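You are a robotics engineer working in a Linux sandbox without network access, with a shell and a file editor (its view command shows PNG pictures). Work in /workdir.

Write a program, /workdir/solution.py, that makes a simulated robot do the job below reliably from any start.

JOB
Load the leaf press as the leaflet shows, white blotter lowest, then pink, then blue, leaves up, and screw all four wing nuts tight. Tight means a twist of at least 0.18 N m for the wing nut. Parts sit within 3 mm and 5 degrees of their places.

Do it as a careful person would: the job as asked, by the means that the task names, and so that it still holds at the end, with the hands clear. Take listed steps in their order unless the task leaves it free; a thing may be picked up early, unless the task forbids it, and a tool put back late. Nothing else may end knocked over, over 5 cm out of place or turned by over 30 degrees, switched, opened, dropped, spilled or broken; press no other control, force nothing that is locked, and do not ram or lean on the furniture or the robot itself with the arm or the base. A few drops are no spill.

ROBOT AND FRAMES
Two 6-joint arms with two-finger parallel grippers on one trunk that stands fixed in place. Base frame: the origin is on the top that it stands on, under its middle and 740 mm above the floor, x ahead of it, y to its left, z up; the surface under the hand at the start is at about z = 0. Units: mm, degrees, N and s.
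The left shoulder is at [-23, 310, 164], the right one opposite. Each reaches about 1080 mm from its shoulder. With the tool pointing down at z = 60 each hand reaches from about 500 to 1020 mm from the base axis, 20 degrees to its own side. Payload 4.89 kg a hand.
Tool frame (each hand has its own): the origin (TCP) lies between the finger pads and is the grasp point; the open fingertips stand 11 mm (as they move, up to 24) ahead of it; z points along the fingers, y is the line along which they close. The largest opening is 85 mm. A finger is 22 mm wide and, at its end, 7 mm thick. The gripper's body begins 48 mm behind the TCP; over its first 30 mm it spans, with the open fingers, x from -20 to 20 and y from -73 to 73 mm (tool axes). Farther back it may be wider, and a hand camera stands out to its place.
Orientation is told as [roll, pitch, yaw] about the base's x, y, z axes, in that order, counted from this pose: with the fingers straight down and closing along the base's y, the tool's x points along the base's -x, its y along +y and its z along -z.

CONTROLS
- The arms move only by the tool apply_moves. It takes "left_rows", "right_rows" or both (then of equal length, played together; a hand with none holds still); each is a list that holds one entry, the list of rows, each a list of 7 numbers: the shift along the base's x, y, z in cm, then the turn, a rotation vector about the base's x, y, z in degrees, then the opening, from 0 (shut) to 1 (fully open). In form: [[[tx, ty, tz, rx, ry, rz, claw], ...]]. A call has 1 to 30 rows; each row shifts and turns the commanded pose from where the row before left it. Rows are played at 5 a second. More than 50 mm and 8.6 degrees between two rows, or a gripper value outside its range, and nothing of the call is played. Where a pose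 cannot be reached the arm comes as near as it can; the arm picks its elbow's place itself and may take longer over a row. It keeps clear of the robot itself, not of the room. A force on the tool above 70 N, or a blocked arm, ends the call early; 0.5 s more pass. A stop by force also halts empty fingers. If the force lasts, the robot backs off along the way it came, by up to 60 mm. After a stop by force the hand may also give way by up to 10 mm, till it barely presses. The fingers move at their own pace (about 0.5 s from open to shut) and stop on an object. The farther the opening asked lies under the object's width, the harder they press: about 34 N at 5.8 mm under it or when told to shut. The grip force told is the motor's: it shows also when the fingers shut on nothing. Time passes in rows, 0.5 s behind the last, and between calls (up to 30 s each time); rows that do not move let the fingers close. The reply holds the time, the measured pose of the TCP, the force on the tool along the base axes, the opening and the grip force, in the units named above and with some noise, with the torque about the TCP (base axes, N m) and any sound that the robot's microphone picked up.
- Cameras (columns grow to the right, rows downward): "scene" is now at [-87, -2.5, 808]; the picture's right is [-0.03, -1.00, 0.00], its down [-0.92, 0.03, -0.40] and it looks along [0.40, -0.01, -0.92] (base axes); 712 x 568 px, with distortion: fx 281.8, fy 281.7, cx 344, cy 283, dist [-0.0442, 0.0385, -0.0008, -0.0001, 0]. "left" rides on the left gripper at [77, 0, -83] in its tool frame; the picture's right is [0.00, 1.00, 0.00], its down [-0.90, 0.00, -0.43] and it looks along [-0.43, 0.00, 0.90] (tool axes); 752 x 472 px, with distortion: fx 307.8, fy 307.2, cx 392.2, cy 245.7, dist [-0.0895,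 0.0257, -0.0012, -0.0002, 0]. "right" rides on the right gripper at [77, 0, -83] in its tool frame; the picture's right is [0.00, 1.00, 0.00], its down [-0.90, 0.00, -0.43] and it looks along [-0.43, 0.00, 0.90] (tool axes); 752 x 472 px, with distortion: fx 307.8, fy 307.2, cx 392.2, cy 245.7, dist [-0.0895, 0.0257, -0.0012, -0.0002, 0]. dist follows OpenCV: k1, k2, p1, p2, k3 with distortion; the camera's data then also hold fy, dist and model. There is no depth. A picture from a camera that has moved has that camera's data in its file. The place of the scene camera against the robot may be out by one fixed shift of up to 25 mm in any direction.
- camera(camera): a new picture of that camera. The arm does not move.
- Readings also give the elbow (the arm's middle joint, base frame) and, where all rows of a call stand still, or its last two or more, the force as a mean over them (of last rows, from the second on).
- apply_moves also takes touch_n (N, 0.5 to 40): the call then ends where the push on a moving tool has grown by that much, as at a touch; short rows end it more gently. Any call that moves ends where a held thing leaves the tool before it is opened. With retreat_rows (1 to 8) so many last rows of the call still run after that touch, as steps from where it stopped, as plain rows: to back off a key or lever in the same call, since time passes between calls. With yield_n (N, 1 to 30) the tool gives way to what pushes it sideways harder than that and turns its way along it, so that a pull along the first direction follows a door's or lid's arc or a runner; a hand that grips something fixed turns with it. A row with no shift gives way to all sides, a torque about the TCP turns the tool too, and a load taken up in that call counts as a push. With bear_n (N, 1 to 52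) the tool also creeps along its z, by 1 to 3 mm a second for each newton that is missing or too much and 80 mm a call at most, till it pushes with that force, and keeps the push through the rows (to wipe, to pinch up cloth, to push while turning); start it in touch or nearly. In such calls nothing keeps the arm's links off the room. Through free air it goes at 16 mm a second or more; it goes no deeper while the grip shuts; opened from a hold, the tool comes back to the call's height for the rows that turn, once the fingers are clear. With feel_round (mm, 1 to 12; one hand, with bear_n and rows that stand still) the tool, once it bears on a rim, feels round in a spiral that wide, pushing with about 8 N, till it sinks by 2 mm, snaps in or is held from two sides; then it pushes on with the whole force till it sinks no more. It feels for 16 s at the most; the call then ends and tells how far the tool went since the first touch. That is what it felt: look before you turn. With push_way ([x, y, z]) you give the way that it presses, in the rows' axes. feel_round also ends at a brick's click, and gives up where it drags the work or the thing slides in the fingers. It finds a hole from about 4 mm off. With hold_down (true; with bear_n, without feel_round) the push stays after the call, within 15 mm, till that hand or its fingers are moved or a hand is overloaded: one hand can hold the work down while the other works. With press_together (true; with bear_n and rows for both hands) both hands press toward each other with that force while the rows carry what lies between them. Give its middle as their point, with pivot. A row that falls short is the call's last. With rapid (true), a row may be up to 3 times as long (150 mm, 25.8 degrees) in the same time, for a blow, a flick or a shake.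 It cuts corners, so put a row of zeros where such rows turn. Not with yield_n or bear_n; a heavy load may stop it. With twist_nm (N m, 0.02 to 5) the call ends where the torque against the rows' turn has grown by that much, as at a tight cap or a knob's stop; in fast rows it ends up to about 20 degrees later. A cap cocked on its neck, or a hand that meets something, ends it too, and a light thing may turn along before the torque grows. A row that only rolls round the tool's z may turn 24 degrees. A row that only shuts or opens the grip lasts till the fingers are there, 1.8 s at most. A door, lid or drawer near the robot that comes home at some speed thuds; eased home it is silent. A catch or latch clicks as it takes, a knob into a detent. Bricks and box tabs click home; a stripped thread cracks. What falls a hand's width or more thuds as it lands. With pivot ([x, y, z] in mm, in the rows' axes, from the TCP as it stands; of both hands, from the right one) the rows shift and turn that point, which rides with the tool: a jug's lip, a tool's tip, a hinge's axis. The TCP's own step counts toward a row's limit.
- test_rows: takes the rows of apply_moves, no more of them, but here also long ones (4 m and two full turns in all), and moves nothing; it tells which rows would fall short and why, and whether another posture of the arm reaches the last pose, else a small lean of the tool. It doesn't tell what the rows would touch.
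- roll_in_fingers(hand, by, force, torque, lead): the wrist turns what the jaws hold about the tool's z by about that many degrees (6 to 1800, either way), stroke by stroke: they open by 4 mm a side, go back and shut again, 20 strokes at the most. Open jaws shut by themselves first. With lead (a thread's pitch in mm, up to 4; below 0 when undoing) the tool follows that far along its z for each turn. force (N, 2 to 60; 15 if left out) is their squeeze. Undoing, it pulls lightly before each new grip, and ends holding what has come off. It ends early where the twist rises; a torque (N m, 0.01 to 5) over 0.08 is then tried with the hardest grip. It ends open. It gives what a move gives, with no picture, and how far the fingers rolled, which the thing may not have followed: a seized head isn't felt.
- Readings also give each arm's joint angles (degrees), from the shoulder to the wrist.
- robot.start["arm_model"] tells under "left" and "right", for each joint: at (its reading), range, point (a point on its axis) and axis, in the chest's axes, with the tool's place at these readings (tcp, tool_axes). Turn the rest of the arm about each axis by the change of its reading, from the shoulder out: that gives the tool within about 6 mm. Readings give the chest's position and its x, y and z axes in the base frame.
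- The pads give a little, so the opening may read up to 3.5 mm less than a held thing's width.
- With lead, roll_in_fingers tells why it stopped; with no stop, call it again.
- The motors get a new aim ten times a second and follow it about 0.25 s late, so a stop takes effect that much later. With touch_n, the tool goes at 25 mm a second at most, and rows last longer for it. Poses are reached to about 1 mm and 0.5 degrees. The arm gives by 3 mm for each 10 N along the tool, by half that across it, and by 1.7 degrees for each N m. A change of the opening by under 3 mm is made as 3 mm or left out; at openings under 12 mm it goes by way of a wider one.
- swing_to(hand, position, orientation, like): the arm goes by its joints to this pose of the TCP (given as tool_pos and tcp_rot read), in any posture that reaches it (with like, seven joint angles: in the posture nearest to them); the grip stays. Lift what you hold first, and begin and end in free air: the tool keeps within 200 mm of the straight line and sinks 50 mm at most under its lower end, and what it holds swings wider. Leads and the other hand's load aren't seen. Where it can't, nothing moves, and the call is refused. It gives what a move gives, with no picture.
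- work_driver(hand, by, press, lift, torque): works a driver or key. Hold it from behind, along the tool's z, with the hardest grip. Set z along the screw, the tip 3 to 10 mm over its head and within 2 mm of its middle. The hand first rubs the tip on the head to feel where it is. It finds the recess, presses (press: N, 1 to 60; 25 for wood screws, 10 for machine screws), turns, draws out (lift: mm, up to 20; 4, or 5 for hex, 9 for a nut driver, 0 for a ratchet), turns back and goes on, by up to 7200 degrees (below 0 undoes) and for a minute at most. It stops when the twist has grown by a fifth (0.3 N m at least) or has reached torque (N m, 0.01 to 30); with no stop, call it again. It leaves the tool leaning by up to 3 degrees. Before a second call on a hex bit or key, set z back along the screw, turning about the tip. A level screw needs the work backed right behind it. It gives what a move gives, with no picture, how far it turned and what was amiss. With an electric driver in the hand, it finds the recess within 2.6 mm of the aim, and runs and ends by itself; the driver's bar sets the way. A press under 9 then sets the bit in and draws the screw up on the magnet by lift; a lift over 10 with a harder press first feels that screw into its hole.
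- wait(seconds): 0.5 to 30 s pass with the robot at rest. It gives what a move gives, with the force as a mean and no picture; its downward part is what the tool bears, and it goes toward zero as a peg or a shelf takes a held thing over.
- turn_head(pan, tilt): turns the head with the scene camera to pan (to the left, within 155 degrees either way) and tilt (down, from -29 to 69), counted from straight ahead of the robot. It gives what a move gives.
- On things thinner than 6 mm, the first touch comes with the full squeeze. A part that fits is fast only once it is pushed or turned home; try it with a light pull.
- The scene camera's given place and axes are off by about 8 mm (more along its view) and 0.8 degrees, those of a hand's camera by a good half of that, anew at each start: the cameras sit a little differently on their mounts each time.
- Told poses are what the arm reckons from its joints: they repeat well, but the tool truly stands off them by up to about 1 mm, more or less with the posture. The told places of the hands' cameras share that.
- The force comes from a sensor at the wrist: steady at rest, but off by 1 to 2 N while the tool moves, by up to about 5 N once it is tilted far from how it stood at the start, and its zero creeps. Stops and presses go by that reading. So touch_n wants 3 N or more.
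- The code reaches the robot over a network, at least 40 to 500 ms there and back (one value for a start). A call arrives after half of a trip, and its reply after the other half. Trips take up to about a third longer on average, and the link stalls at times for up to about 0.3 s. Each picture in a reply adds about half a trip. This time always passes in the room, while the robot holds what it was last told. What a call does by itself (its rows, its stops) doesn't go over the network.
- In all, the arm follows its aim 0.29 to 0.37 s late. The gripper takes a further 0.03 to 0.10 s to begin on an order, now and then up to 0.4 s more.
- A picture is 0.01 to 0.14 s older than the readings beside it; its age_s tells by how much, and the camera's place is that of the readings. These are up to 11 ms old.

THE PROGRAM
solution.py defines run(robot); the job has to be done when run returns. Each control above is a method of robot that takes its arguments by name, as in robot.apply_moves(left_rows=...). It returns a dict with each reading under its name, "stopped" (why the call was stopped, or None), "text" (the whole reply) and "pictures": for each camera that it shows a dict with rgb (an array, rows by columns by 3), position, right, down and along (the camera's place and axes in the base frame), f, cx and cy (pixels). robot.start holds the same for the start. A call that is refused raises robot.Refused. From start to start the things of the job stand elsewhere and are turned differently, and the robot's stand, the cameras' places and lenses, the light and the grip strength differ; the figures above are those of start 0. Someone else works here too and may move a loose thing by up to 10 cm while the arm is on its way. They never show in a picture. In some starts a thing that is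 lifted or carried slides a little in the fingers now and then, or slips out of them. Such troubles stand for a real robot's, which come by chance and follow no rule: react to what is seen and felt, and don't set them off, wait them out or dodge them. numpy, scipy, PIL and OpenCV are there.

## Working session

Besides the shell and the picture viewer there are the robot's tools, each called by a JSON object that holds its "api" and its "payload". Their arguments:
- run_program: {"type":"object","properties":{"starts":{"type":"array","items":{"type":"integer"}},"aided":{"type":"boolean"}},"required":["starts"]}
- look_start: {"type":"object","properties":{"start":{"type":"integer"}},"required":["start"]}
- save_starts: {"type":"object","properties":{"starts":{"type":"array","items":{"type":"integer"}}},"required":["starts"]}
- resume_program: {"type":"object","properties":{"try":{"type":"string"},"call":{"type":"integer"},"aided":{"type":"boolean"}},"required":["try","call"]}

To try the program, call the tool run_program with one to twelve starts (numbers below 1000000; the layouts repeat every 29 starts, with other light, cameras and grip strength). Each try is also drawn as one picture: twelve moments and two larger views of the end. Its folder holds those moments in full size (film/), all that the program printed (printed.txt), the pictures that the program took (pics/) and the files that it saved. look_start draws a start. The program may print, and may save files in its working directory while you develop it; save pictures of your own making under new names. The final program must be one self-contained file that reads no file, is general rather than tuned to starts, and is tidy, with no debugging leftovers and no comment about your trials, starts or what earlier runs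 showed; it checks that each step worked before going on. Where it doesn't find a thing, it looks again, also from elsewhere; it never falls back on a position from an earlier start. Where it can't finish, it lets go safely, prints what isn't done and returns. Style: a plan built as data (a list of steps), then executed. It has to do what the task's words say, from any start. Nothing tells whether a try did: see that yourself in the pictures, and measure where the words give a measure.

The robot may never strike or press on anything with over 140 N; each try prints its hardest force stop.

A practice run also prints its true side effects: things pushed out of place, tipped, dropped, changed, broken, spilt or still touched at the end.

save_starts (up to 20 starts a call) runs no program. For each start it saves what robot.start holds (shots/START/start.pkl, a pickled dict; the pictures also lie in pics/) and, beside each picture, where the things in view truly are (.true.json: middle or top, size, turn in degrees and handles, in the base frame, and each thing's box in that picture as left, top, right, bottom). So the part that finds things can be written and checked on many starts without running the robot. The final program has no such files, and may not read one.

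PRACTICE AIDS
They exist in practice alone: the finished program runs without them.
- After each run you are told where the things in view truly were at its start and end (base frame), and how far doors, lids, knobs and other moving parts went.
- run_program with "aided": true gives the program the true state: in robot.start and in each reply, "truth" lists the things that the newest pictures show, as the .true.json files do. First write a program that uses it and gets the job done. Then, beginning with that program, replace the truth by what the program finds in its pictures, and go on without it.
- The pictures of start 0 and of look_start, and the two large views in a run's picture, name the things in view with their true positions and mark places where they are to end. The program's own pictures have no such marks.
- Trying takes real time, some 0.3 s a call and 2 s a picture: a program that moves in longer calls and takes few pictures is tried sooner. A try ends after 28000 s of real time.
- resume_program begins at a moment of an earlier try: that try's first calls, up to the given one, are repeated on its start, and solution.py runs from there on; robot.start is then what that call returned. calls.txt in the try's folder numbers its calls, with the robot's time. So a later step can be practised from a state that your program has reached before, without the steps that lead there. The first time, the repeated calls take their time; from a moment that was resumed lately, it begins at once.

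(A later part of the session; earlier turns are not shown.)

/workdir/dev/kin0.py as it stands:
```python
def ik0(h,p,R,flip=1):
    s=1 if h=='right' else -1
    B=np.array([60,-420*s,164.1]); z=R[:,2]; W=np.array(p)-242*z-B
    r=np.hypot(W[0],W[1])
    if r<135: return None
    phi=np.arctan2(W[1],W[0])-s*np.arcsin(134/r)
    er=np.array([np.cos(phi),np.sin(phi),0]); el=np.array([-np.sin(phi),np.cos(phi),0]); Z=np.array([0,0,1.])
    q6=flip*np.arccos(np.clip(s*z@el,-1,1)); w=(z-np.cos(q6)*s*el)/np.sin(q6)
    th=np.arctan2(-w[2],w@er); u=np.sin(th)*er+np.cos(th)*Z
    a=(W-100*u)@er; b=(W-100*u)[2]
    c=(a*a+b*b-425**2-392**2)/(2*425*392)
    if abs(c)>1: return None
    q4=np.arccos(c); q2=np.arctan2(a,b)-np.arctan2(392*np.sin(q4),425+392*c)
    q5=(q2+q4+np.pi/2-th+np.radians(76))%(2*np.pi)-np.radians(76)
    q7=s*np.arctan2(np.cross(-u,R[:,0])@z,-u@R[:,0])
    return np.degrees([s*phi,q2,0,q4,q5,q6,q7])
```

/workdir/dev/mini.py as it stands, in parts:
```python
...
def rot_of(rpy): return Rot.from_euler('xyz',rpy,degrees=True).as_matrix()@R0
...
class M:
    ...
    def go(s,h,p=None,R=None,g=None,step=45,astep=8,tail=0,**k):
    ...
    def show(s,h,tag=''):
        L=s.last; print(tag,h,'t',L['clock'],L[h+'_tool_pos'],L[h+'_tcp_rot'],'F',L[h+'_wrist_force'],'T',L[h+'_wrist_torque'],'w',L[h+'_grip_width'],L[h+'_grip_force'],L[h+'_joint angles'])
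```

```bash
cd /workdir
cat > dev/e4.py <<'E'
def run(robot):
    m=M(robot); D=[]
    def shot(h,tag):
        L={k:v for k,v in m.last.items() if k not in('text','truth','pictures')}
        p=robot.camera(camera=h)['pictures'][h]; D.append((tag,h,L,p))
    def view(h,target,yaw,dist,pitch=0,tag='',g=None,roll=0):
        R=rot_of([roll,pitch,yaw]); d=R@np.array([-.30,0,.95]); d/=np.linalg.norm(d)
        p=np.array(target)-d*dist-R@np.array([77,0,-83.])
        m.go(h,p,R,g,tail=2); shot(h,tag); m.show(h,tag)
    h='left'
    m.go('right',[300,-800,300])
    m.go(h,[330,-84,200])
    B=[257,-84,20]
    for yaw,dist,pitch in [(0,260,0),(55,230,0),(55,200,20),(100,230,0),(145,230,0),(145,300,0),(145,230,-15),(55,300,0),(-35,230,0),(-35,200,0),(-80,230,0),(-125,230,0),(-125,230,20)]:
        view(h,B,yaw,dist,pitch,'base')
    for g in (.7,.4,.2,.1,0,1):
        m.go(h,[430,-30,130],rot_of([0,0,0]),g,tail=3); shot(h,'fingers')
    view(h,[280,143,30],-30,170,0,'stops'); view(h,[280,143,30],-100,170,-15,'stops')
    m.go(h,[300,100,150]); view(h,[215,202,15],60,130,0,'washer'); view(h,[215,202,15],60,120,-25,'washer')
    m.go(h,[300,100,150]); m.go(h,[330,-200,150],rot_of([0,0,0]))
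    view(h,[294,-280,12],-22,150,0,'batten'); view(h,[294,-280,12],68,150,0,'batten')
    m.go(h,[330,-300,150])
    for yaw,dist,pitch in [(127,125,0),(127,125,17),(37,125,0),(-53,125,0),(-53,120,-20)]:
        view(h,[314,-425,13],yaw,dist,pitch,'nut')
    pickle.dump(D,open('shots.pkl','wb'))
E
cat dev/mini.py dev/e4.py > solution.py
```

```text
(no output)
```

{"api": "run_program", "payload": {"starts": [0]}}

```text
start 0: the program ran to its end; ended at 81 s after 66 calls; force stops 0; side effects: none; picture: runs/007_start0/film.png
truly, at the start (base frame, mm): leaf press base middle [257.0, -84.0, 34.0], turned 55.0 degrees; end stop middle [259.0, 133.0, 29.0], turned -94.0 degrees; ivy blotter middle [422.0, 144.0, 16.0], turned -4.0 degrees; drying card middle [425.0, -458.0, 16.0], turned 0.0 degrees; fern blotter middle [434.0, 319.0, 16.0], turned -4.0 degrees; drying card middle [425.0, -282.0, 16.0], turned 0.0 degrees; willow blotter middle [428.0, 232.0, 16.0], turned -4.0 degrees; drying card middle [425.0, -370.0, 16.0], turned 0.0 degrees; pressing plate middle [289.0, 284.0, 19.0], turned -94.0 degrees; clamp batten middle [294.0, -280.0, 12.0], turned -112.0 degrees; clamp batten middle [90.0, -274.0, 6.0], turned 136.0 degrees; wide washer middle [226.0, 351.0, 15.0], turned -94.0 degrees; wide washer middle [223.0, 301.0, 15.0], turned -94.0 degrees; wide washer middle [219.0, 252.0, 15.0], turned -94.0 degrees; wide washer middle [215.0, 202.0, 15.0], turned -94.0 degrees; wing nut middle [314.0, -425.0, 13.0], turned -143.0 degrees
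truly, at the end (base frame, mm): leaf press base middle [257.0, -84.0, 34.0], turned 55.0 degrees; ivy blotter middle [422.0, 144.0, 16.0], turned -4.0 degrees; drying card middle [425.0, -458.0, 16.0], turned 0.0 degrees; drying card middle [425.0, -282.0, 16.0], turned 0.0 degrees; willow blotter middle [428.0, 232.0, 16.0], turned -4.0 degrees; drying card middle [425.0, -370.0, 16.0], turned 0.0 degrees; clamp batten middle [294.0, -280.0, 12.0], turned -112.0 degrees; clamp batten middle [90.0, -274.0, 6.0], turned 136.0 degrees; wing nut middle [219.0, -429.0, 13.0], turned 88.0 degrees; wing nut middle [255.0, -508.0, 9.0], turned -164.0 degrees; wing nut middle [314.0, -425.0, 13.0], turned -143.0 degrees; wing nut middle [313.0, -381.0, 13.0], turned -152.0 degrees; parts board middle [355.0, -370.0, 7.0], turned -90.0 degrees; leaflet middle [635.0, -70.0, 133.0], turned -90.0 degrees
8.0, 0.0, 99.7, 107.4, 89.8, 86.5]
base left t 24.3 [268.3, -86.9, 156.3] [0.4, 0.3, -58.2] F [0.0, 0.0, 0.5] T [0.0, 0.0, 0.0] w 85.1 0.0 [53.7, 11.6, 0.0, 106.0, 117.4, 90.4, -4.5]
base left t 25.6 [275.6, -91.9, 127.0] [0.4, 0.2, -58.7] F [-0.3, 0.0, 0.4] T [0.02, -0.03, 0.0] w 85.1 0.1 [53.4, 14.5, 0.0, 107.2, 121.6, 90.4, -5.3]
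base left t 28.0 [263.3, -90.2, 156.3] [0.5, 0.0, -103.3] F [0.5, -0.7, 0.0] T [0.1, 0.09, 0.0] w 85.1 0.0 [54.3, 11.5, 0.0, 106.3, 118.2, 90.3, -49.0]
base left t 30.4 [257.2, -89.1, 155.8] [0.4, 0.0, -148.5] F [0.3, -0.4, 0.0] T [0.07, 0.05, -0.01] w 85.1 0.1 [54.6, 11.0, 0.0, 107.0, 118.5, 90.0, -93.9]
base left t 32.2 [230.3, -126.4, 145.2] [-8.0, 18.3, -149.7] F [0.2, 1.0, 0.4] T [-0.16, 0.05, -0.02] w 85.1 0.0 [66.4, 21.8, 0.0, 93.5, 104.8, 107.1, -80.5]
stops left t 48.3 [305.8, 130.9, 108.5] [0.4, 0.0, -53.6] F [0.3, 0.5, -0.7] T [-0.05, 0.05, 0.0] w 85.1 0.1 [29.2, -8.0, 0.0, 134.7, 126.9, 90.4, -24.4]
stops left t 51.3 [282.5, 139.3, 112.3] [6.5, -13.6, -124.1] F [0.8, -0.8, -0.7] T [0.1, 0.11, -0.05] w 85.1 0.0 [18.4, -17.9, 0.0, 143.3, 128.1, 75.2, -104.5]
washer left t 57.7 [238.7, 235.2, 54.3] [0.3, 0.0, 36.2] F [-0.5, 0.3, 0.2] T [-0.04, -0.08, 0.0] w 85.1 0.0 [14.7, -24.9, 0.0, 155.1, 129.9, 90.2, 51.0]
washer left t 59.7 [231.7, 223.0, 59.3] [10.9, -22.7, 34.4] F [-0.4, 0.7, 0.6] T [-0.13, -0.02, -0.05] w 85.1 0.0 [41.5, -10.7, 0.0, 149.1, 132.8, 114.4, 79.2]
batten left t 65.6 [327.7, -291.2, 70.2] [0.5, 0.0, -45.5] F [0.7, -0.5, 0.3] T [0.07, 0.11, 0.0] w 85.1 0.1 [59.4, 43.3, 0.0, 70.9, 114.1, 90.5, 13.9]
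batten left t 68.4 [314.7, -261.1, 70.4] [0.3, -0.1, 19.3] F [0.0, -0.9, 0.7] T [0.14, 0.02, 0.0] w 85.1 0.0 [58.9, 39.1, 0.0, 78.3, 117.2, 90.2, 78.2]
nut left t 70.2 [314.8, -261.1, 70.2] [0.3, -0.1, 19.2] F [-0.2, -1.0, 0.9] T [0.16, -0.02, -0.01] w 85.1 0.1 [58.9, 39.1, 0.0, 78.3, 117.1, 90.2, 78.2]
nut left t 72.1 [309.2, -253.8, 57.1] [-15.7, -5.0, 19.8] F [0.2, 0.2, -0.2] T [-0.01, 0.03, -0.03] w 85.1 0.0 [59.6, 34.8, 0.0, 95.1, 146.3, 91.9, 78.5]
nut left t 75.7 [369.5, -267.9, 70.3] [0.3, 0.0, -70.9] F [-0.5, -0.2, 0.4] T [0.01, -0.05, 0.0] w 85.1 0.0 [55.7, 42.4, 0.0, 72.5, 115.1, 90.3, -15.2]
nut left t 79.2 [362.4, -323.7, 70.4] [0.2, 0.1, -160.7] F [0.2, 0.2, -0.8] T [-0.02, 0.04, 0.0] w 85.1 0.0 [58.3, 49.0, 0.0, 60.4, 109.7, 90.1, -102.4]
nut left t 81.0 [355.0, -314.2, 78.0] [19.4, 6.3, -159.6] F [0.7, -0.5, -1.2] T [0.04, 0.05, -0.03] w 85.1 0.1 [59.1, 40.7, 0.0, 82.8, 143.6, 92.4, -102.0]
```

```bash
cd /workdir; mkdir -p src
cat > src/00_head.py <<'E'
"""Load the leaf press as the leaflet shows and screw its four wing nuts tight.

The job is the list PLAN at the end of this file.  Above it stand, in this order: geometry, the
arms' kinematics and clearance, motion, vision, and the skills that the plan's steps use.
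Lengths are in mm and angles in degrees; a pose is a 4 x 4 matrix in the robot's base frame.
"""
import itertools
from dataclasses import dataclass, field

import cv2
import numpy as np
from scipy import ndimage
from scipy.optimize import least_squares
from scipy.spatial.transform import Rotation


class Trouble(Exception):
    """Something did not work; the step may be tried again."""


# ---------------------------------------------------------------------------------- geometry

X, Y, Z = np.eye(3)
FINGERS_DOWN = np.diag([-1.0, 1.0, -1.0, 1.0])


def shift(x=0.0, y=0.0, z=0.0):
    pose = np.eye(4)
    pose[:3, 3] = x, y, z
    return pose


def turn(vector):
    """The pose that turns by a rotation vector."""
    pose = np.eye(4)
    pose[:3, :3] = Rotation.from_rotvec(vector, degrees=True).as_matrix()
    return pose


def nudge(step):
    """The pose of a shift (three numbers) and a rotation vector (three more)."""
    return shift(*step[:3]) @ turn(step[3:6])


def flat(x, y, z, yaw):
    return shift(x, y, z) @ turn(Z * yaw)


def pointing(yaw, lean=0.0):
    """Tool axes that lean about the closing line; a lean over 0 has the camera on the upper side."""
    return turn(Z * yaw) @ turn(Y * lean) @ FINGERS_DOWN


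def inverse(pose):
    return np.linalg.inv(pose)


def apply(pose, points):
    return np.asarray(points, float) @ pose[:3, :3].T + pose[:3, 3]


def between(start, end):
    """The shift and the rotation vector, in base axes, that lead from one pose to another."""
    spin = Rotation.from_matrix(end[:3, :3] @ start[:3, :3].T).as_rotvec(degrees=True)
    return end[:3, 3] - start[:3, 3], spin


def gap(start, end):
    """Distance and angle between two poses."""
    return tuple(np.linalg.norm(part) for part in between(start, end))


def yaw_of(pose):
    return np.degrees(np.arctan2(pose[1, 0], pose[0, 0]))


def tilt_of(pose):
    return np.degrees(np.arccos(np.clip(pose[2, 2], -1, 1)))


def wrap(angle, period=360.0):
    return (angle + period / 2) % period - period / 2


def unit(vectors):
    return vectors / np.maximum(np.linalg.norm(vectors, axis=-1, keepdims=True), 1e-9)


def segment_distance(points, starts, ends):
    """Distances from points (..., n, 3) to segments (..., m, 3), as (..., n, m)."""
    along = (ends - starts)[..., None, :, :]
    offset = points[..., :, None, :] - starts[..., None, :, :]
    share = (offset * along).sum(-1) / np.maximum((along * along).sum(-1), 1e-9)
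    return np.linalg.norm(offset - np.clip(share, 0, 1)[..., None] * along, axis=-1)


def box_distance(points, boxes):
    """Signed distance from points (..., 3) to the nearest of the boxes (middle pose, size)."""
    nearest = np.full(points.shape[:-1], 1e3)
    for middle, size in boxes:
        out = np.abs((points - middle[:3, 3]) @ middle[:3, :3]) - np.asarray(size) / 2
        nearest = np.minimum(nearest, np.linalg.norm(np.maximum(out, 0), axis=-1) + np.minimum(out.max(-1), 0))
    return nearest

E
cat > src/10_arm.py <<'E'

# ------------------------------------------------------------------- kinematics and clearance

FULL_OPENING = 85.0
FINGER_WIDTH, FINGER_THICKNESS = 22.0, 7.5
CAMERA_BODY = (83.0, 0.0, -98.0)
GUARD = 25.0            # what the robot keeps free between its own links
TRAVEL_FLOOR = 78.0     # nothing on the table stands this high
MAST = [((0, 0, 0), (0, 0, 25), 45 + 12), ((60, 8, 94), (-70, 8, 94), 16), ((60, -8, 94), (-70, -8, 94), 16),
        ((0, 0, 30), (0, 0, 90), 32), ((0, 0, 100), (-100, 0, 810), 18)]
LEAFLET_FOOT, LEAFLET_SLOPE, LEAFLET_TOP = 540.0, 0.45, 280.0


def tip_reach(opening):
    """How far the fingertips stand ahead of the TCP; they swing on links of 57.5 mm."""
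    return np.sqrt(57.5 ** 2 - (opening / 2 - 5.5) ** 2) - 33.0


def hand_balls(opening):
    """Balls (tool-frame middle, radius) that cover the gripper and its camera."""
    tip, side = tip_reach(opening), opening / 2
    balls = [((0, 0, z), 39) for z in (-200, -170, -140, -112)]
    balls += [((0, y, -68), 21) for y in (-52, -26, 0, 26, 52)]
    balls += [(CAMERA_BODY, 21), ((55, 0, -108), 12), ((-44, 0, -96), 19), ((-44, 0, -116), 19)]
    for sign, x in itertools.product((-1, 1), (-1, 1)):
        balls += [((7.2 * x, sign * (side + 3.8), tip - back), 3.8) for back in (3.8, 10, 17)]
        balls += [((5 * x, sign * (side + 7), tip - back), 7) for back in (19, 30, 41)]
        balls += [((7 * x, sign * (side + 18), tip - 54), 13)]
    return np.array([middle for middle, _ in balls], float), np.array([radius for _, radius in balls], float)


class Arm:
    """One arm: its latest readings, its kinematics and the shape of its links.

    Joint vectors hold the six joints that move: pan, shoulder, elbow and three at the wrist.
    """
    MOVING = [0, 1, 3, 4, 5, 6]

    def __init__(self, name, start):
        model = start["arm_model"][name]
        point, axis = np.array(model["point"], float), np.array(model["axis"], float)
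        self.name = name
        self.side = np.sign(axis[0, 2])
        self.root = point[0] + start["chest position"]
        self.limits = np.array(model["range"], float)[self.MOVING]
        across = self.side * axis[1]
        self.shoulder_out = (point[1] - point[0]) @ across
        self.wrist_out = (point[5] - point[0]) @ across
        self.upper, self.fore, self.knuckle = (
            np.linalg.norm(np.cross(point[j] - point[i], across)) for i, j in ((1, 3), (3, 4), (5, 6)))
        self.hand = self.knuckle + np.linalg.norm(model["tcp"] - point[6])
        self.eye = np.eye(4)        # the camera's true pose in its told one
        self.calibrated = False
        self.read(start)
        self.asked = self.opening
        self.held = None

    def read(self, reply):
        def told(key):
            return np.array(reply[f"{self.name}_{key}"], float)
        self.pose = shift(*told("tool_pos")) @ FINGERS_DOWN
        self.pose[:3, :3] = Rotation.from_euler("xyz", told("tcp_rot"), degrees=True).as_matrix() @ self.pose[:3, :3]
        self.joints = told("joint angles")[self.MOVING]
        self.force, self.torque = told("wrist_force"), told("wrist_torque")
        self.opening, self.squeeze = float(told("grip_width")), float(told("grip_force"))

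    def chain(self, joints):
        """Tool poses and link capsules (start, end, radius) for joint vectors (n, 6)."""
        pan, lift, elbow, pitch, swing, roll = np.radians(np.atleast_2d(joints)).T[..., None]
        ahead = np.cos(self.side * pan) * X + np.sin(self.side * pan) * Y
        out = self.side * np.cross(Z, ahead)

        def ray(angle):
            return np.sin(angle) * ahead + np.cos(angle) * Z
        root = self.root + 0 * ahead
        bend = root + self.upper * ray(lift)
        wrist = bend + self.fore * ray(lift + elbow)
        knuckle = ray(lift + elbow - pitch + np.pi / 2)
        neck = wrist + self.wrist_out * out + self.knuckle * knuckle
        z = np.cos(swing) * out + np.sin(swing) * ray(lift + elbow - pitch + np.pi)
        x = -np.cos(roll) * knuckle - np.sin(self.side * roll) * np.cross(z, knuckle)
        poses = np.tile(np.eye(4), (len(z), 1, 1))
        poses[:, :3] = np.stack([x, np.cross(z, x), z, neck + self.hand * z], -1)
        shoulder = root + self.shoulder_out * out
        links = [(root * (1, 1, 0), root * (1, 1, 0) + 30 * Z, 75), (root - 100 * Z, root + 20 * Z, 60),
                 (root + 38 * out, root + 158 * out, 60), (shoulder, shoulder + 400 * ray(lift), 50),
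                 (bend + 27 * out, bend + 147 * out, 55), (bend + 7 * out, wrist + 7 * out, 38),
                 (wrist - 13 * out, wrist + 127 * out, 48), (neck - 110 * knuckle, neck + 10 * knuckle, 46),
                 (neck - 20 * z, neck + 130 * z, 40)]
        return poses, links

    def solve(self, pose):
        """The joints that give a tool pose, in the elbow-up posture, or None."""
        x, z = pose[:3, 0], pose[:3, 2]
        neck = pose[:3, 3] - self.hand * z - self.root
        radius = np.hypot(neck[0], neck[1])
        if radius < self.wrist_out + 10:
            return None
        bearing = np.arctan2(neck[1], neck[0]) - self.side * np.arcsin(self.wrist_out / radius)
        ahead = np.array([np.cos(bearing), np.sin(bearing), 0])
        swing = np.arccos(np.clip(self.side * (z[1] * ahead[0] - z[0] * ahead[1]), -1, 1))
        slope = np.arctan2(-z[2], z @ ahead)
        knuckle = np.sin(slope) * ahead + np.cos(slope) * Z
        wrist = neck - self.knuckle * knuckle
        joints = self.fold(self.side * bearing, wrist @ ahead, wrist[2], slope, swing,
                           self.side * np.arctan2(np.cross(x, knuckle) @ z, -x @ knuckle))
        joints[0] = wrap(joints[0])
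        inside = np.all((joints > self.limits[:, 0] + 2) & (joints < self.limits[:, 1] - 2))
        return joints if inside and joints[2] > 10 and 12 < joints[4] < 168 else None

    def fold(self, pan, reach, height, slope, swing, roll):
        """Joints from the wrist's place in the arm's plane and the hand's angles (in radians)."""
        cosine = np.clip((reach ** 2 + height ** 2 - self.upper ** 2 - self.fore ** 2)
                         / (2 * self.upper * self.fore), -1, 1)
        elbow = np.arccos(cosine)
        lift = np.arctan2(reach, height) - np.arctan2(self.fore * np.sin(elbow), self.upper + self.fore * cosine)
        return np.degrees(np.stack([pan, lift, elbow, lift + elbow + np.pi / 2 - slope, swing, roll], -1))

    def to_course(self, joints):
        """Coordinates in which a straight line is a level arc round the arm's foot."""
        pan, lift, elbow, pitch, swing, roll = np.radians(joints)
        slope = lift + elbow - pitch + np.pi / 2
        reach = self.upper * np.sin(lift) + self.fore * np.sin(lift + elbow)
        return np.array([pan, reach, self.chain(joints)[0][0, 2, 3], slope, swing, roll])

    def from_course(self, course):
        pan, reach, height, slope, swing, roll = np.transpose(course)
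        height = height - self.root[2] + self.hand * np.sin(swing) * np.sin(slope) - self.knuckle * np.cos(slope)
        return self.fold(pan, reach, height, slope, swing, roll)

    def balls(self, joints, opening):
        """Balls that cover all that moves: middles (n, m, 3), radii, and the link of each."""
        poses, links = self.chain(joints)
        middles, radii, owners = [], [], []
        for index, count in ((2, 3), (3, 8), (4, 3), (5, 9), (6, 4), (7, 4), (8, 2)):
            start, end, radius = links[index]
            for share in np.linspace(0, 1 if index < 8 else 0.3, count):
                middles.append(start + share * (end - start))
                radii.append(radius)
                owners.append(index)
        points, sizes = hand_balls(opening)
        hand = np.einsum("nij,mj->nmi", poses[:, :3, :3], points) + poses[:, None, :3, 3]
        return (np.concatenate([np.stack(middles, 1), hand], 1), np.concatenate([radii, sizes]),
                np.array(owners + [9] * len(sizes)), poses, links)

    def capsules(self, joints):
        """The whole arm at one joint vector as an obstacle: starts, ends, radii."""
        poses, links = self.chain(joints)
        parts = [(start[0], end[0], radius) for start, end, radius in links]
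        parts += [(*apply(poses[0], ends), radius) for ends, radius in (
            ([(0, -55, -68), (0, 55, -68)], 22), ([(0, -50, -60), (0, -47, 5)], 14),
            ([(0, 50, -60), (0, 47, 5)], 14), ([(-45, 0, -105), CAMERA_BODY], 21))]
        return [np.array(column, float) for column in zip(*parts)]

    def clearance(self, joints, opening, other, boxes=(), load=None):
        """Free room, at each joint vector, towards the robot itself and towards the room.

        other: the other arm's capsules.  load: tool-frame points of what the hand holds.
        """
        middles, radii, owners, poses, links = self.balls(joints, opening)
        if load is not None:
            carried = np.einsum("nij,mj->nmi", poses[:, :3, :3], load) + poses[:, None, :3, 3]
            middles = np.concatenate([middles, carried], 1)
            radii = np.concatenate([radii, np.zeros(len(load))])
            owners = np.concatenate([owners, np.full(len(load), 9)])
        coarse = (radii > 3.9) | (radii == 0)
        outer = coarse & (owners >= 6)

        def room_to(chosen, starts, ends, sizes):
            return (segment_distance(middles[:, chosen], starts, ends) - sizes - radii[chosen, None]).min((1, 2))
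        starts, ends = (np.stack([link[i] for link in links[:4]], 1) for i in (0, 1))
        own = np.minimum.reduce([
            room_to(outer, starts, ends, np.array([link[2] for link in links[:4]])) - GUARD,
            room_to(coarse, *other) - GUARD,
            room_to(coarse, *(np.array(column, float) for column in zip(*MAST))) - 5])
        behind = (LEAFLET_FOOT + LEAFLET_SLOPE * middles[..., 2] - middles[..., 0]) / np.hypot(1, LEAFLET_SLOPE)
        own = np.minimum(own, (np.maximum(behind, middles[..., 2] - LEAFLET_TOP) - radii).min(1))
        low = owners >= 5
        free = np.minimum(middles[:, low, 2], box_distance(middles[:, low], boxes)) - radii[low]
        return own, free, radii[low]

E
cat > dev/build.sh <<'E'
#!/bin/bash
cd /workdir; cat src/*.py "$@" > solution.py; cat src/*.py > dev/lib.py; python3 -m py_compile solution.py
E
chmod +x dev/build.sh; dev/build.sh; cat > /tmp/a.py <<'E'
import sys,pickle,time; sys.path.insert(0,'dev')
from lib import *
for s in (0,1,15):
  d=pickle.load(open(f'shots/{s}/start.pkl','rb'))
  A=[Arm(n,d) for n in('left','right')]
  for a,b in (A,A[::-1]):
    print(a.upper,a.fore,a.knuckle,a.hand,a.wrist_out,a.shoulder_out,gap(a.chain(a.joints)[0][0],a.pose),(a.solve(a.pose)-a.joints).round(2),(a.from_course(a.to_course(a.joints))-a.joints).round(3))
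    t=time.time(); o=a.clearance(np.tile(a.joints,(100,1)),85,b.capsules(b.joints)); print(o[0][0],o[1].min(),time.time()-t)
a=A[0]
for k in range(5):
    q=a.joints+np.random.randn(6)*15; T=a.chain(q)[0][0]; r=a.solve(T); print(None if r is None else np.abs(r-q).max(), np.abs(a.from_course(a.to_course(q))-q).max())
E
python3 /tmp/a.py
```

```text
425.0479787589627 392.02985548962624 141.41314595318784 283.41314595318784 134.03884000000002 138.04590000000002 (np.float64(58.35341346832499), np.float64(0.10000000000000281)) [-0.04 -6.33  2.02 -4.31  0.    0.06] [0. 0. 0. 0. 0. 0.]
103.11724050672414 208.54662171939998 0.031679391860961914
425.0652948132314 392.02537006001364 141.4106743561585 283.51070954264253 133.99170999999998 138.00759000000002 (np.float64(58.67807473643711), np.float64(1.7831321975603256e-15)) [ 0.02 -6.96 -1.45 -8.4   0.    0.02] [0. 0. 0. 0. 0. 0.]
121.82690546257126 200.68631809345487 0.018497467041015625
425.0410258414785 391.9997302199712 141.4275507930788 283.5276211660381 133.97525000000002 137.98908 (np.float64(58.85767211052205), np.float64(7.485044533274991e-15)) [ 0.05 -5.96  0.37 -5.59  0.    0.05] [-0.  0.  0.  0.  0. -0.]
246.9496286917755 248.32414109114455 0.019747018814086914
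425.00593183688443 391.97792966261454 141.37701548096283 283.4770154809628 133.97049 137.9965 (np.float64(58.453026551645216), np.float64(7.27133791652788e-15)) [ 0.03 -5.71  0.93 -4.78  0.    0.03] [ 0.  0. -0. -0.  0.  0.]
121.81070701461564 261.74288838448246 0.016861915588378906
425.0345578696048 392.0128333849568 141.43398477050167 283.53405514346105 133.99018 137.9845 (np.float64(59.10649795809981), np.float64(0.09999999999999297)) [ 0.04 -5.81  1.7  -4.01  0.    0.04] [ 0.  0. -0.  0.  0.  0.]
47.791116894005675 264.65258679135155 0.016130924224853516
425.0644578977831 392.04023101745014 141.38519139627218 283.3853674525011 134.03923 137.99268 (np.float64(58.35261755472113), np.float64(0.10000000000000564)) [-0.05 -6.27  0.74 -5.63 -0.03 -0.05] [ 0.  0. -0. -0.  0.  0.]
235.92918524771125 217.8433412295389 0.016821861267089844
4.263256414560601e-14 4.263256414560601e-14
6.750155989720952e-14 6.750155989720952e-14
7.105427357601002e-15 2.842170943040401e-14
1.4210854715202004e-14 2.842170943040401e-14
4.973799150320701e-14 2.842170943040401e-14
```

```bash
cd /workdir; python3 - <<'E'
s=open('src/10_arm.py').read()
a=s.index("        self.upper, self.fore, self.knuckle = (");b=s.index("        self.eye = np.eye(4)")
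s=s[:a]+"""        self.upper, self.fore = (np.linalg.norm(np.cross(point[j] - point[i], across)) for i, j in ((1, 3), (3, 4)))
        self.knuckle = abs((point[6] - point[5]) @ axis[5])
        self.hand = abs((model["tcp"] - point[5]) @ axis[6])
"""+s[b:]
open('src/10_arm.py','w').write(s)
E
cat > src/20_motion.py <<'E'

# ------------------------------------------------------------------------------------ motion

ROW_SHIFT, ROW_TURN, ROW_ROLL, CALL_ROWS = 42.0, 8.0, 22.0, 30
PARK_PANS = (100, 135, 165, 70)


class Slipped(Trouble):
    """What the hand held has left it."""


def straight(start, end, step=ROW_SHIFT, angle=ROW_TURN):
    """Poses from one pose (left out) to another."""
    move, spin = between(start, end)
    count = int(max(1, np.ceil(np.linalg.norm(move) / step), np.ceil(np.linalg.norm(spin) / angle)))
    poses = []
    for share in np.arange(1, count + 1) / count:
        pose = turn(spin * share) @ start
        pose[:3, 3] = start[:3, 3] + move * share
        poses.append(pose)
    return poses


def thinned(start, poses, step=ROW_SHIFT, angle=ROW_TURN):
    """The fewest of these closely spaced poses that keep each row within its limits."""
    kept = [start]
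    for pose, following in zip(poses, poses[1:]):
        distance, degrees = gap(kept[-1], following)
        if distance > step or degrees > angle:
            kept.append(pose)
    return kept[1:] + list(poses[-1:])


def rows_of(start, poses, opening):
    claw = float(np.clip(opening / FULL_OPENING, 0, 1))
    steps = [between(a, b) for a, b in zip([start] + poses, poses)]
    return [[*map(float, move / 10), *map(float, spin), claw] for move, spin in steps]


class Rig:
    """The robot: moves its arms along clear ways and takes its pictures."""

    def __init__(self, robot):
        self.robot = robot
        self.arms = [Arm(name, robot.start) for name in ("left", "right")]
        self.reply = robot.start

    def other(self, arm):
        return self.arms[arm is self.arms[0]]

    def note(self, reply):
        self.reply = reply
        for arm in self.arms:
            arm.read(reply)
        return reply["stopped"]

    def play(self, arm, poses, opening=None, rest=0, **options):
        """Play poses as rows, then rest for some; tells why the robot stopped early, or None."""
        arm.asked = arm.asked if opening is None else opening
        poses = list(poses) or [arm.pose]
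        rows = rows_of(arm.pose, poses + poses[-1:] * rest, arm.asked)
        for first in range(0, len(rows), CALL_ROWS):
            stopped = self.note(self.robot.apply_moves(
                **{arm.name + "_rows": [rows[first:first + CALL_ROWS]]}, **options))
            if stopped:
                return stopped
        return None

    def follow(self, arm, poses, opening=None, rest=1, **options):
        """Play poses that should meet nothing."""
        stopped = self.play(arm, poses, opening, rest, **options)
        distance, degrees = gap(arm.pose, poses[-1]) if poses else (0, 0)
        if stopped or distance > 3 or degrees > 2:
            raise Trouble(f"the {arm.name} hand did not get there: {stopped or 'it fell short'}")

    def allows(self, arm, poses):
        """Whether the robot itself finds that the arm can go along these poses."""
        for step, angle in ((80, 20), (120, 30), (200, 45), (400, 90)):
            few = thinned(arm.pose, poses, step, angle)
            if len(few) <= CALL_ROWS:
                break
        try:
            answer = self.robot.test_rows(**{arm.name + "_rows": [rows_of(arm.pose, few, arm.asked)]})
        except self.robot.Refused:
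            return True
        return "fall short" not in answer["text"]

    # -- finding ways

    def lifted(self, arm, pose, opening, load=None):
        """The pose straight above from which the hand can travel over everything on the table."""
        points, radii = hand_balls(opening)
        lowest = (apply(pose, points)[:, 2] - radii).min()
        if load is not None:
            lowest = min(lowest, apply(pose, load)[:, 2].min())
        return shift(z=max(0.0, TRAVEL_FLOOR + 4 - lowest)) @ pose

    def route(self, arm, start, end, opening, load=None, other=None):
        """Closely spaced poses from one joint vector to another, clear of robot and room, or None."""
        other = other or self.other(arm).capsules(self.other(arm).joints)

        def room(joints):
            own, free, _ = arm.clearance(joints, opening, other, load=load)
            return own, free.min(1) - TRAVEL_FLOOR
        own, free = room(np.array([start, end]))
        needed = np.minimum(own - 1, 12), np.minimum(free - 1, 0)
        first, last = arm.to_course(start), arm.to_course(end)
        scale = np.array([700, 1, 1, 320, 320, 300])

        def attempt(corners):
            line = np.concatenate([np.linspace(a, b, int(np.linalg.norm((b - a) * scale) / 8) + 2)[1:]
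                                   for a, b in zip(corners, corners[1:])])
            joints = arm.from_course(line)
            if np.any(joints < arm.limits[:, 0] + 1) or np.any(joints > arm.limits[:, 1] - 1) or joints[:, 2].min() < 8:
                return None
            spaced = np.arange(0, len(joints), 2)
            for have, (at_start, at_end) in zip(room(joints[spaced]), needed):
                if np.any(have < min(at_start, at_end)):
                    return None
            return list(arm.chain(joints)[0])

        def detours():
            yield []
            for reach, rise in sorted(itertools.product((0, 60, 130, 220), (0, 60, 140, 260)), key=sum)[1:]:
                least = min(first[1], last[1]) + reach
                yield [np.array([c[0], max(c[1], least), c[2] + rise, *c[3:]]) for c in (first, last)]
            chance = np.random.default_rng(0)
            for attempt_number in range(150):
                shares = np.sort(chance.uniform(0, 1, 1 + attempt_number % 2))
                yield [first + share * (last - first) + chance.normal(0, 1, 6) * (0.25, 110, 0, 0.3, 0.3, 0.6)
                       + (0, 30, chance.uniform(0, 280), 0, 0, 0) for share in shares]
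        for vias in detours():
            poses = attempt([first, *vias, last])
            if poses:
                return poses
        return None

    def way(self, arm, start, end, opening, load=None, other=None):
        """Up, over and down again: the three legs from one pose to another, or None."""
        above = [self.lifted(arm, pose, opening, load) for pose in (start, end)]
        joints = [arm.solve(pose) for pose in above]
        if start is arm.pose and gap(start, above[0])[0] < 1:
            joints[0] = arm.joints
        over = None if any(q is None for q in joints) else self.route(arm, *joints, opening, load, other)
        return over and [straight(start, above[0], 10), over, straight(above[1], end, 10)]

    def travel(self, arm, pose, opening=None, rest=1):
        """Take the hand to a pose by way of the travelling height."""
        opening = arm.asked if opening is None else opening
        load = None if arm.held is None else arm.held.outline()
        legs = self.way(arm, arm.pose, pose, max(opening, arm.opening), load)
        if not legs:
            raise Trouble(f"no clear way for the {arm.name} hand")
        poses = [arm.pose]
        for leg in legs:
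            if any(gap(poses[-1], step)[0] > 0.5 or gap(poses[-1], step)[1] > 0.3 for step in leg):
                poses += thinned(poses[-1], leg) + leg[-1:]
        self.follow(arm, poses[1:-1], opening, rest)

    def parked(self, arm, pan):
        return arm.from_course([np.radians(-pan), 300.0, 300.0, np.pi / 2, np.pi / 2, 0.0]) * (1, 1, 1, 1, 1, 1)

    def park(self, arm, pan=PARK_PANS[0]):
        joints = self.parked(arm, pan)
        if np.abs(joints - arm.joints)[:5].max() > 2:
            joints[5] = np.clip(arm.joints[5], -90, 90)
            self.travel(arm, arm.chain(joints)[0][0], rest=0)

E
sed -i 's/0.0\]) \* (1, 1, 1, 1, 1, 1)/0.0])/' src/20_motion.py
dev/build.sh; python3 /tmp/a.py | head -4; python3 - <<'E'
import sys,pickle,time; sys.path.insert(0,'/workdir/dev')
from lib import *
class R: pass
for s in range(29):
    r=R(); r.start=pickle.load(open(f'/workdir/shots/{s}/start.pkl','rb')); g=Rig(r); o=[]
    for a in g.arms:
        t=time.time(); q=g.parked(a,100); T=a.chain(q)[0][0]
        w=g.way(a,a.pose,T,85); o.append((None if not w else len(thinned(a.pose,w[1])),round(time.time()-t,2)))
    print(s,o,end='; ')
print(q,T)
E
```

```text
425.0479787589627 392.02985548962624 99.96424000000003 242.014 134.03884000000002 138.04590000000002 (np.float64(0.5364062737545551), np.float64(0.10000000000000281)) [-0.04 -0.01  0.06  0.06  0.    0.06] [0. 0. 0. 0. 0. 0.]
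150.29293144710732 249.9457676725878 0.024736642837524414
425.0652948132314 392.02537006001364 100.05523999999997 242.02965000000003 133.99170999999998 138.00759000000002 (np.float64(0.20782912306070056), np.float64(1.7831321975603256e-15)) [ 0.02 -0.01  0.01 -0.01  0.    0.02] [0. 0. 0. 0. 0. 0.]
169.24316780780327 242.16737763609737 0.019229888916015625
0 [(34, 0.08), (13, 0.02)]; 1 [(14, 0.01), (31, 0.04)]; 2 [(30, 0.04), (14, 0.03)]; 3 [(16, 0.02), (29, 0.04)]; 4 [(13, 0.02), (31, 0.04)]; 5 [(30, 0.04), (14, 0.02)]; 6 [(16, 0.01), (29, 0.04)]; 7 [(16, 0.01), (33, 0.06)]; 8 [(13, 0.01), (29, 0.04)]; 9 [(34, 0.06), (14, 0.02)]; 10 [(27, 0.03), (19, 0.02)]; 11 [(30, 0.02), (14, 0.01)]; 12 [(22, 0.03), (22, 0.02)]; 13 [(16, 0.01), (31, 0.03)]; 14 [(16, 0.01), (28, 0.03)]; 15 [(31, 0.03), (14, 0.01)]; 16 [(27, 0.05), (16, 0.03)]; 17 [(34, 0.06), (13, 0.02)]; 18 [(16, 0.02), (31, 0.04)]; 19 [(16, 0.02), (31, 0.04)]; 20 [(13, 0.02), (30, 0.04)]; 21 [(14, 0.02), (30, 0.04)]; 22 [(16, 0.02), (31, 0.04)]; 23 [(31, 0.04), (13, 0.02)]; 24 [(16, 0.01), (30, 0.04)]; 25 [(13, 0.02), (29, 0.04)]; 26 [(14, 0.02), (31, 0.04)]; 27 [(13, 0.02), (16, 0.02)]; 28 [(26, 0.03), (17, 0.02)]; [-100.          -12.25318845  107.69293883   95.43975038   90.
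    0.        ] [[ 1.73648178e-01  9.84807753e-01  3.90363146e-17  1.22362662e+02]
 [ 9.84807753e-01 -1.73648178e-01 -1.31237050e-16 -8.37375277e+02]
 [-6.12323400e-17  6.12323400e-17 -1.00000000e+00  3.00000000e+02]
 [ 0.00000000e+00  0.00000000e+00  0.00000000e+00  1.00000000e+00]]
```

```bash
cd /workdir; cat > dev/e5.py <<'E'
import pickle,time
def run(robot):
    g=Rig(robot); D=[]; L,Rr=g.arms
    def shot(a,tag):
        Lr={k:v for k,v in g.reply.items() if k not in('text','truth','pictures')}
        p=robot.camera(camera=a.name)['pictures'][a.name]; D.append((tag,a.name,Lr,p))
    def view(a,target,yaw,dist,lean=0,tag=''):
        T=pointing(yaw,lean); d=T[:3,:3]@unit(np.array([-.30,0,.95]))
        T[:3,3]=np.array(target)-d*dist-T[:3,:3]@np.array([77,0,-83.])
        q=a.solve(T); o=g.other(a)
        if q is None or a.clearance(q,85,o.capsules(o.joints))[0][0]<0: print('skip',tag,yaw); return
        try: g.travel(a,T,rest=2)
        except Trouble as e: print(tag,yaw,e); return
        shot(a,tag)
    g.park(Rr)
    B=[257,-84,20]
    for a in (L,Rr):
      for yaw,dist,pitch in [(0,260,0),(55,230,0),(55,200,20),(100,230,0),(145,230,0),(145,300,0),(145,230,-15),(55,300,0),(-35,230,0),(-35,200,0),(-80,230,0),(-125,230,0),(-125,230,20)]:
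        view(a,B,yaw,dist,pitch,'base')
      if a is L:
        for w in (58,32,22,18,8,0,85):
            g.travel(a,shift(430,-30,130)@pointing(0),w,rest=3); shot(a,'fingers')
        view(a,[280,143,30],-30,170,0,'stops'); view(a,[280,143,30],-100,170,-15,'stops')
        view(a,[215,202,15],60,130,0,'washer'); view(a,[215,202,15],60,120,-25,'washer')
        view(a,[294,-280,12],-22,150,0,'batten'); view(a,[294,-280,12],68,150,0,'batten')
        g.park(Rr,165)
        for yaw,dist,pitch in [(127,125,0),(127,125,17),(37,125,0),(-53,125,0),(-53,120,-20),(-143,125,0)]:
            view(a,[314,-425,13],yaw,dist,pitch,'nut')
        g.park(L)
    g.park(Rr)
    for pan,tilt in ((0,66),(90,35),(-90,35),(150,35)):
        robot.turn_head(pan=pan,tilt=tilt); D.append(('scene','scene',None,robot.camera(camera='scene')['pictures']['scene']))
    pickle.dump(D,open('shots.pkl','wb'))
E
dev/build.sh dev/e5.py
```

```text
(no output)
```

{"api": "run_program", "payload": {"starts": [0]}}

```text
start 0: the program ran to its end; ended at 190 s after 106 calls; force stops 0; side effects: none; picture: runs/008_start0/film.png
truly, at the start (base frame, mm): leaf press base middle [257.0, -84.0, 34.0], turned 55.0 degrees; end stop middle [259.0, 133.0, 29.0], turned -94.0 degrees; ivy blotter middle [422.0, 144.0, 16.0], turned -4.0 degrees; drying card middle [425.0, -458.0, 16.0], turned 0.0 degrees; fern blotter middle [434.0, 319.0, 16.0], turned -4.0 degrees; drying card middle [425.0, -282.0, 16.0], turned 0.0 degrees; willow blotter middle [428.0, 232.0, 16.0], turned -4.0 degrees; drying card middle [425.0, -370.0, 16.0], turned 0.0 degrees; pressing plate middle [289.0, 284.0, 19.0], turned -94.0 degrees; clamp batten middle [294.0, -280.0, 12.0], turned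 -112.0 degrees; clamp batten middle [90.0, -274.0, 6.0], turned 136.0 degrees; wide washer middle [226.0, 351.0, 15.0], turned -94.0 degrees; wide washer middle [223.0, 301.0, 15.0], turned -94.0 degrees; wide washer middle [219.0, 252.0, 15.0], turned -94.0 degrees; wide washer middle [215.0, 202.0, 15.0], turned -94.0 degrees; wing nut middle [314.0, -425.0, 13.0], turned -143.0 degrees
truly, at the end (base frame, mm): drying card middle [425.0, -458.0, 16.0], turned 0.0 degrees; drying card middle [425.0, -370.0, 16.0], turned 0.0 degrees; clamp batten middle [294.0, -280.0, 12.0], turned -112.0 degrees; clamp batten middle [90.0, -274.0, 6.0], turned 136.0 degrees; wing nut middle [219.0, -429.0, 13.0], turned 88.0 degrees; wing nut middle [255.0, -508.0, 9.0], turned -164.0 degrees; wing nut middle [314.0, -425.0, 13.0], turned -143.0 degrees; wing nut middle [313.0, -381.0, 13.0], turned -152.0 degrees
skip nut -53
```

```bash
cd /workdir; cp runs/008_start0/shots.pkl dev/d8.pkl; cat > /tmp/a.py <<'E'
import sys,pickle; sys.path.insert(0,'dev')
from lib import *
D=pickle.load(open('dev/d8.pkl','rb'))
def proj(p,P):
    d=np.array(P)-np.array(p['position']);x=d@p['right']/(d@p['along']);y=d@p['down']/(d@p['along'])
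    k1,k2,p1,p2,_=p['dist'];r=x*x+y*y;g=1+k1*r+k2*r*r
    return p['cx']+p['f']*x*g,p['cy']+p['fy']*y*g
print([(i,d[0]) for i,d in enumerate(D) if d[0] not in('base',)])
def crop(i,P,h,out=330):
    p=D[i][3]; u,v=proj(p,P); im=cv2.getRectSubPix(p['rgb'][...,::-1].copy(),(2*h,2*h),(float(u),float(v)))[::-1,::-1]
    return cv2.resize(np.clip(255*(im/255.)**.75,0,255).astype('u1'),(out,out),interpolation=cv2.INTER_CUBIC)
B=flat(257,-84,0,55)
t=[crop(2,apply(B,(-44,34,45)),55),crop(9,apply(B,(44,34,45)),55),crop(9,apply(B,(86,0,12)),30),crop(20,(280,143,30),75),crop(21,(280,143,30),75),
 crop(22,(215,202,15),45),crop(23,(215,202,15),45),crop(24,(294,-280,12),110),crop(25,(294,-280,12),110),crop(2,apply(B,(44,34,45)),55)]+[crop(i,(314,-425,13),58) for i in range(26,31)]
cv2.imwrite('view/a.png',np.vstack([np.hstack(t[i*5:i*5+5]) for i in range(3)]))
cv2.imwrite('view/b.png',np.hstack([cv2.resize(d[3]['rgb'][...,::-1],None,fx=.6,fy=.6) for d in D[-4:]]))
for d in D[:44:6]:
    a=d[1]; T=shift(*d[2][a+'_tool_pos'])@FINGERS_DOWN; T[:3,:3]=Rotation.from_euler('xyz',d[2][a+'_tcp_rot'],degrees=True).as_matrix()@T[:3,:3]
    p=d[3]; C=np.eye(4); C[:3]=np.stack([p['right'],p['down'],p['along'],p['position']],1); M=inverse(T)@C; print(M[:3,3].round(2),M[:3,2].round(4),M[:3,0].round(4))
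E
python3 /tmp/a.py
```

```text
[(13, 'fingers'), (14, 'fingers'), (15, 'fingers'), (16, 'fingers'), (17, 'fingers'), (18, 'fingers'), (19, 'fingers'), (20, 'stops'), (21, 'stops'), (22, 'washer'), (23, 'washer'), (24, 'batten'), (25, 'batten'), (26, 'nut'), (27, 'nut'), (28, 'nut'), (29, 'nut'), (30, 'nut'), (44, 'scene'), (45, 'scene'), (46, 'scene'), (47, 'scene')]
[ 77.3  -0.1 -83. ] [-4.294e-01 -1.000e-04  9.031e-01] [-5.e-04  1.e+00 -1.e-04]
[ 76.34   0.34 -83.23] [-4.308e-01 -5.000e-04  9.024e-01] [-9.e-04  1.e+00  2.e-04]
[ 76.58  -0.42 -82.91] [-0.4314 -0.0021  0.9022] [-0.0013  1.      0.0018]
[ 77.47   0.19 -82.71] [-4.300e-01 -3.000e-04  9.028e-01] [-3.e-04  1.e+00  2.e-04]
[ 77.23  -0.23 -83.  ] [-4.288e-01 -5.000e-04  9.034e-01] [6.e-04 1.e+00 8.e-04]
[ 76.33  -0.38 -83.  ] [-4.309e-01 -9.000e-04  9.024e-01] [-7.e-04  1.e+00  7.e-04]
[ 76.52  -0.14 -82.63] [-0.4316  0.001   0.902 ] [-7.000e-04  9.999e-01 -1.500e-03]
[ 76.73  -0.68 -82.97] [-0.4303 -0.0012  0.9027] [2.0e-04 1.0e+00 1.4e-03]
```

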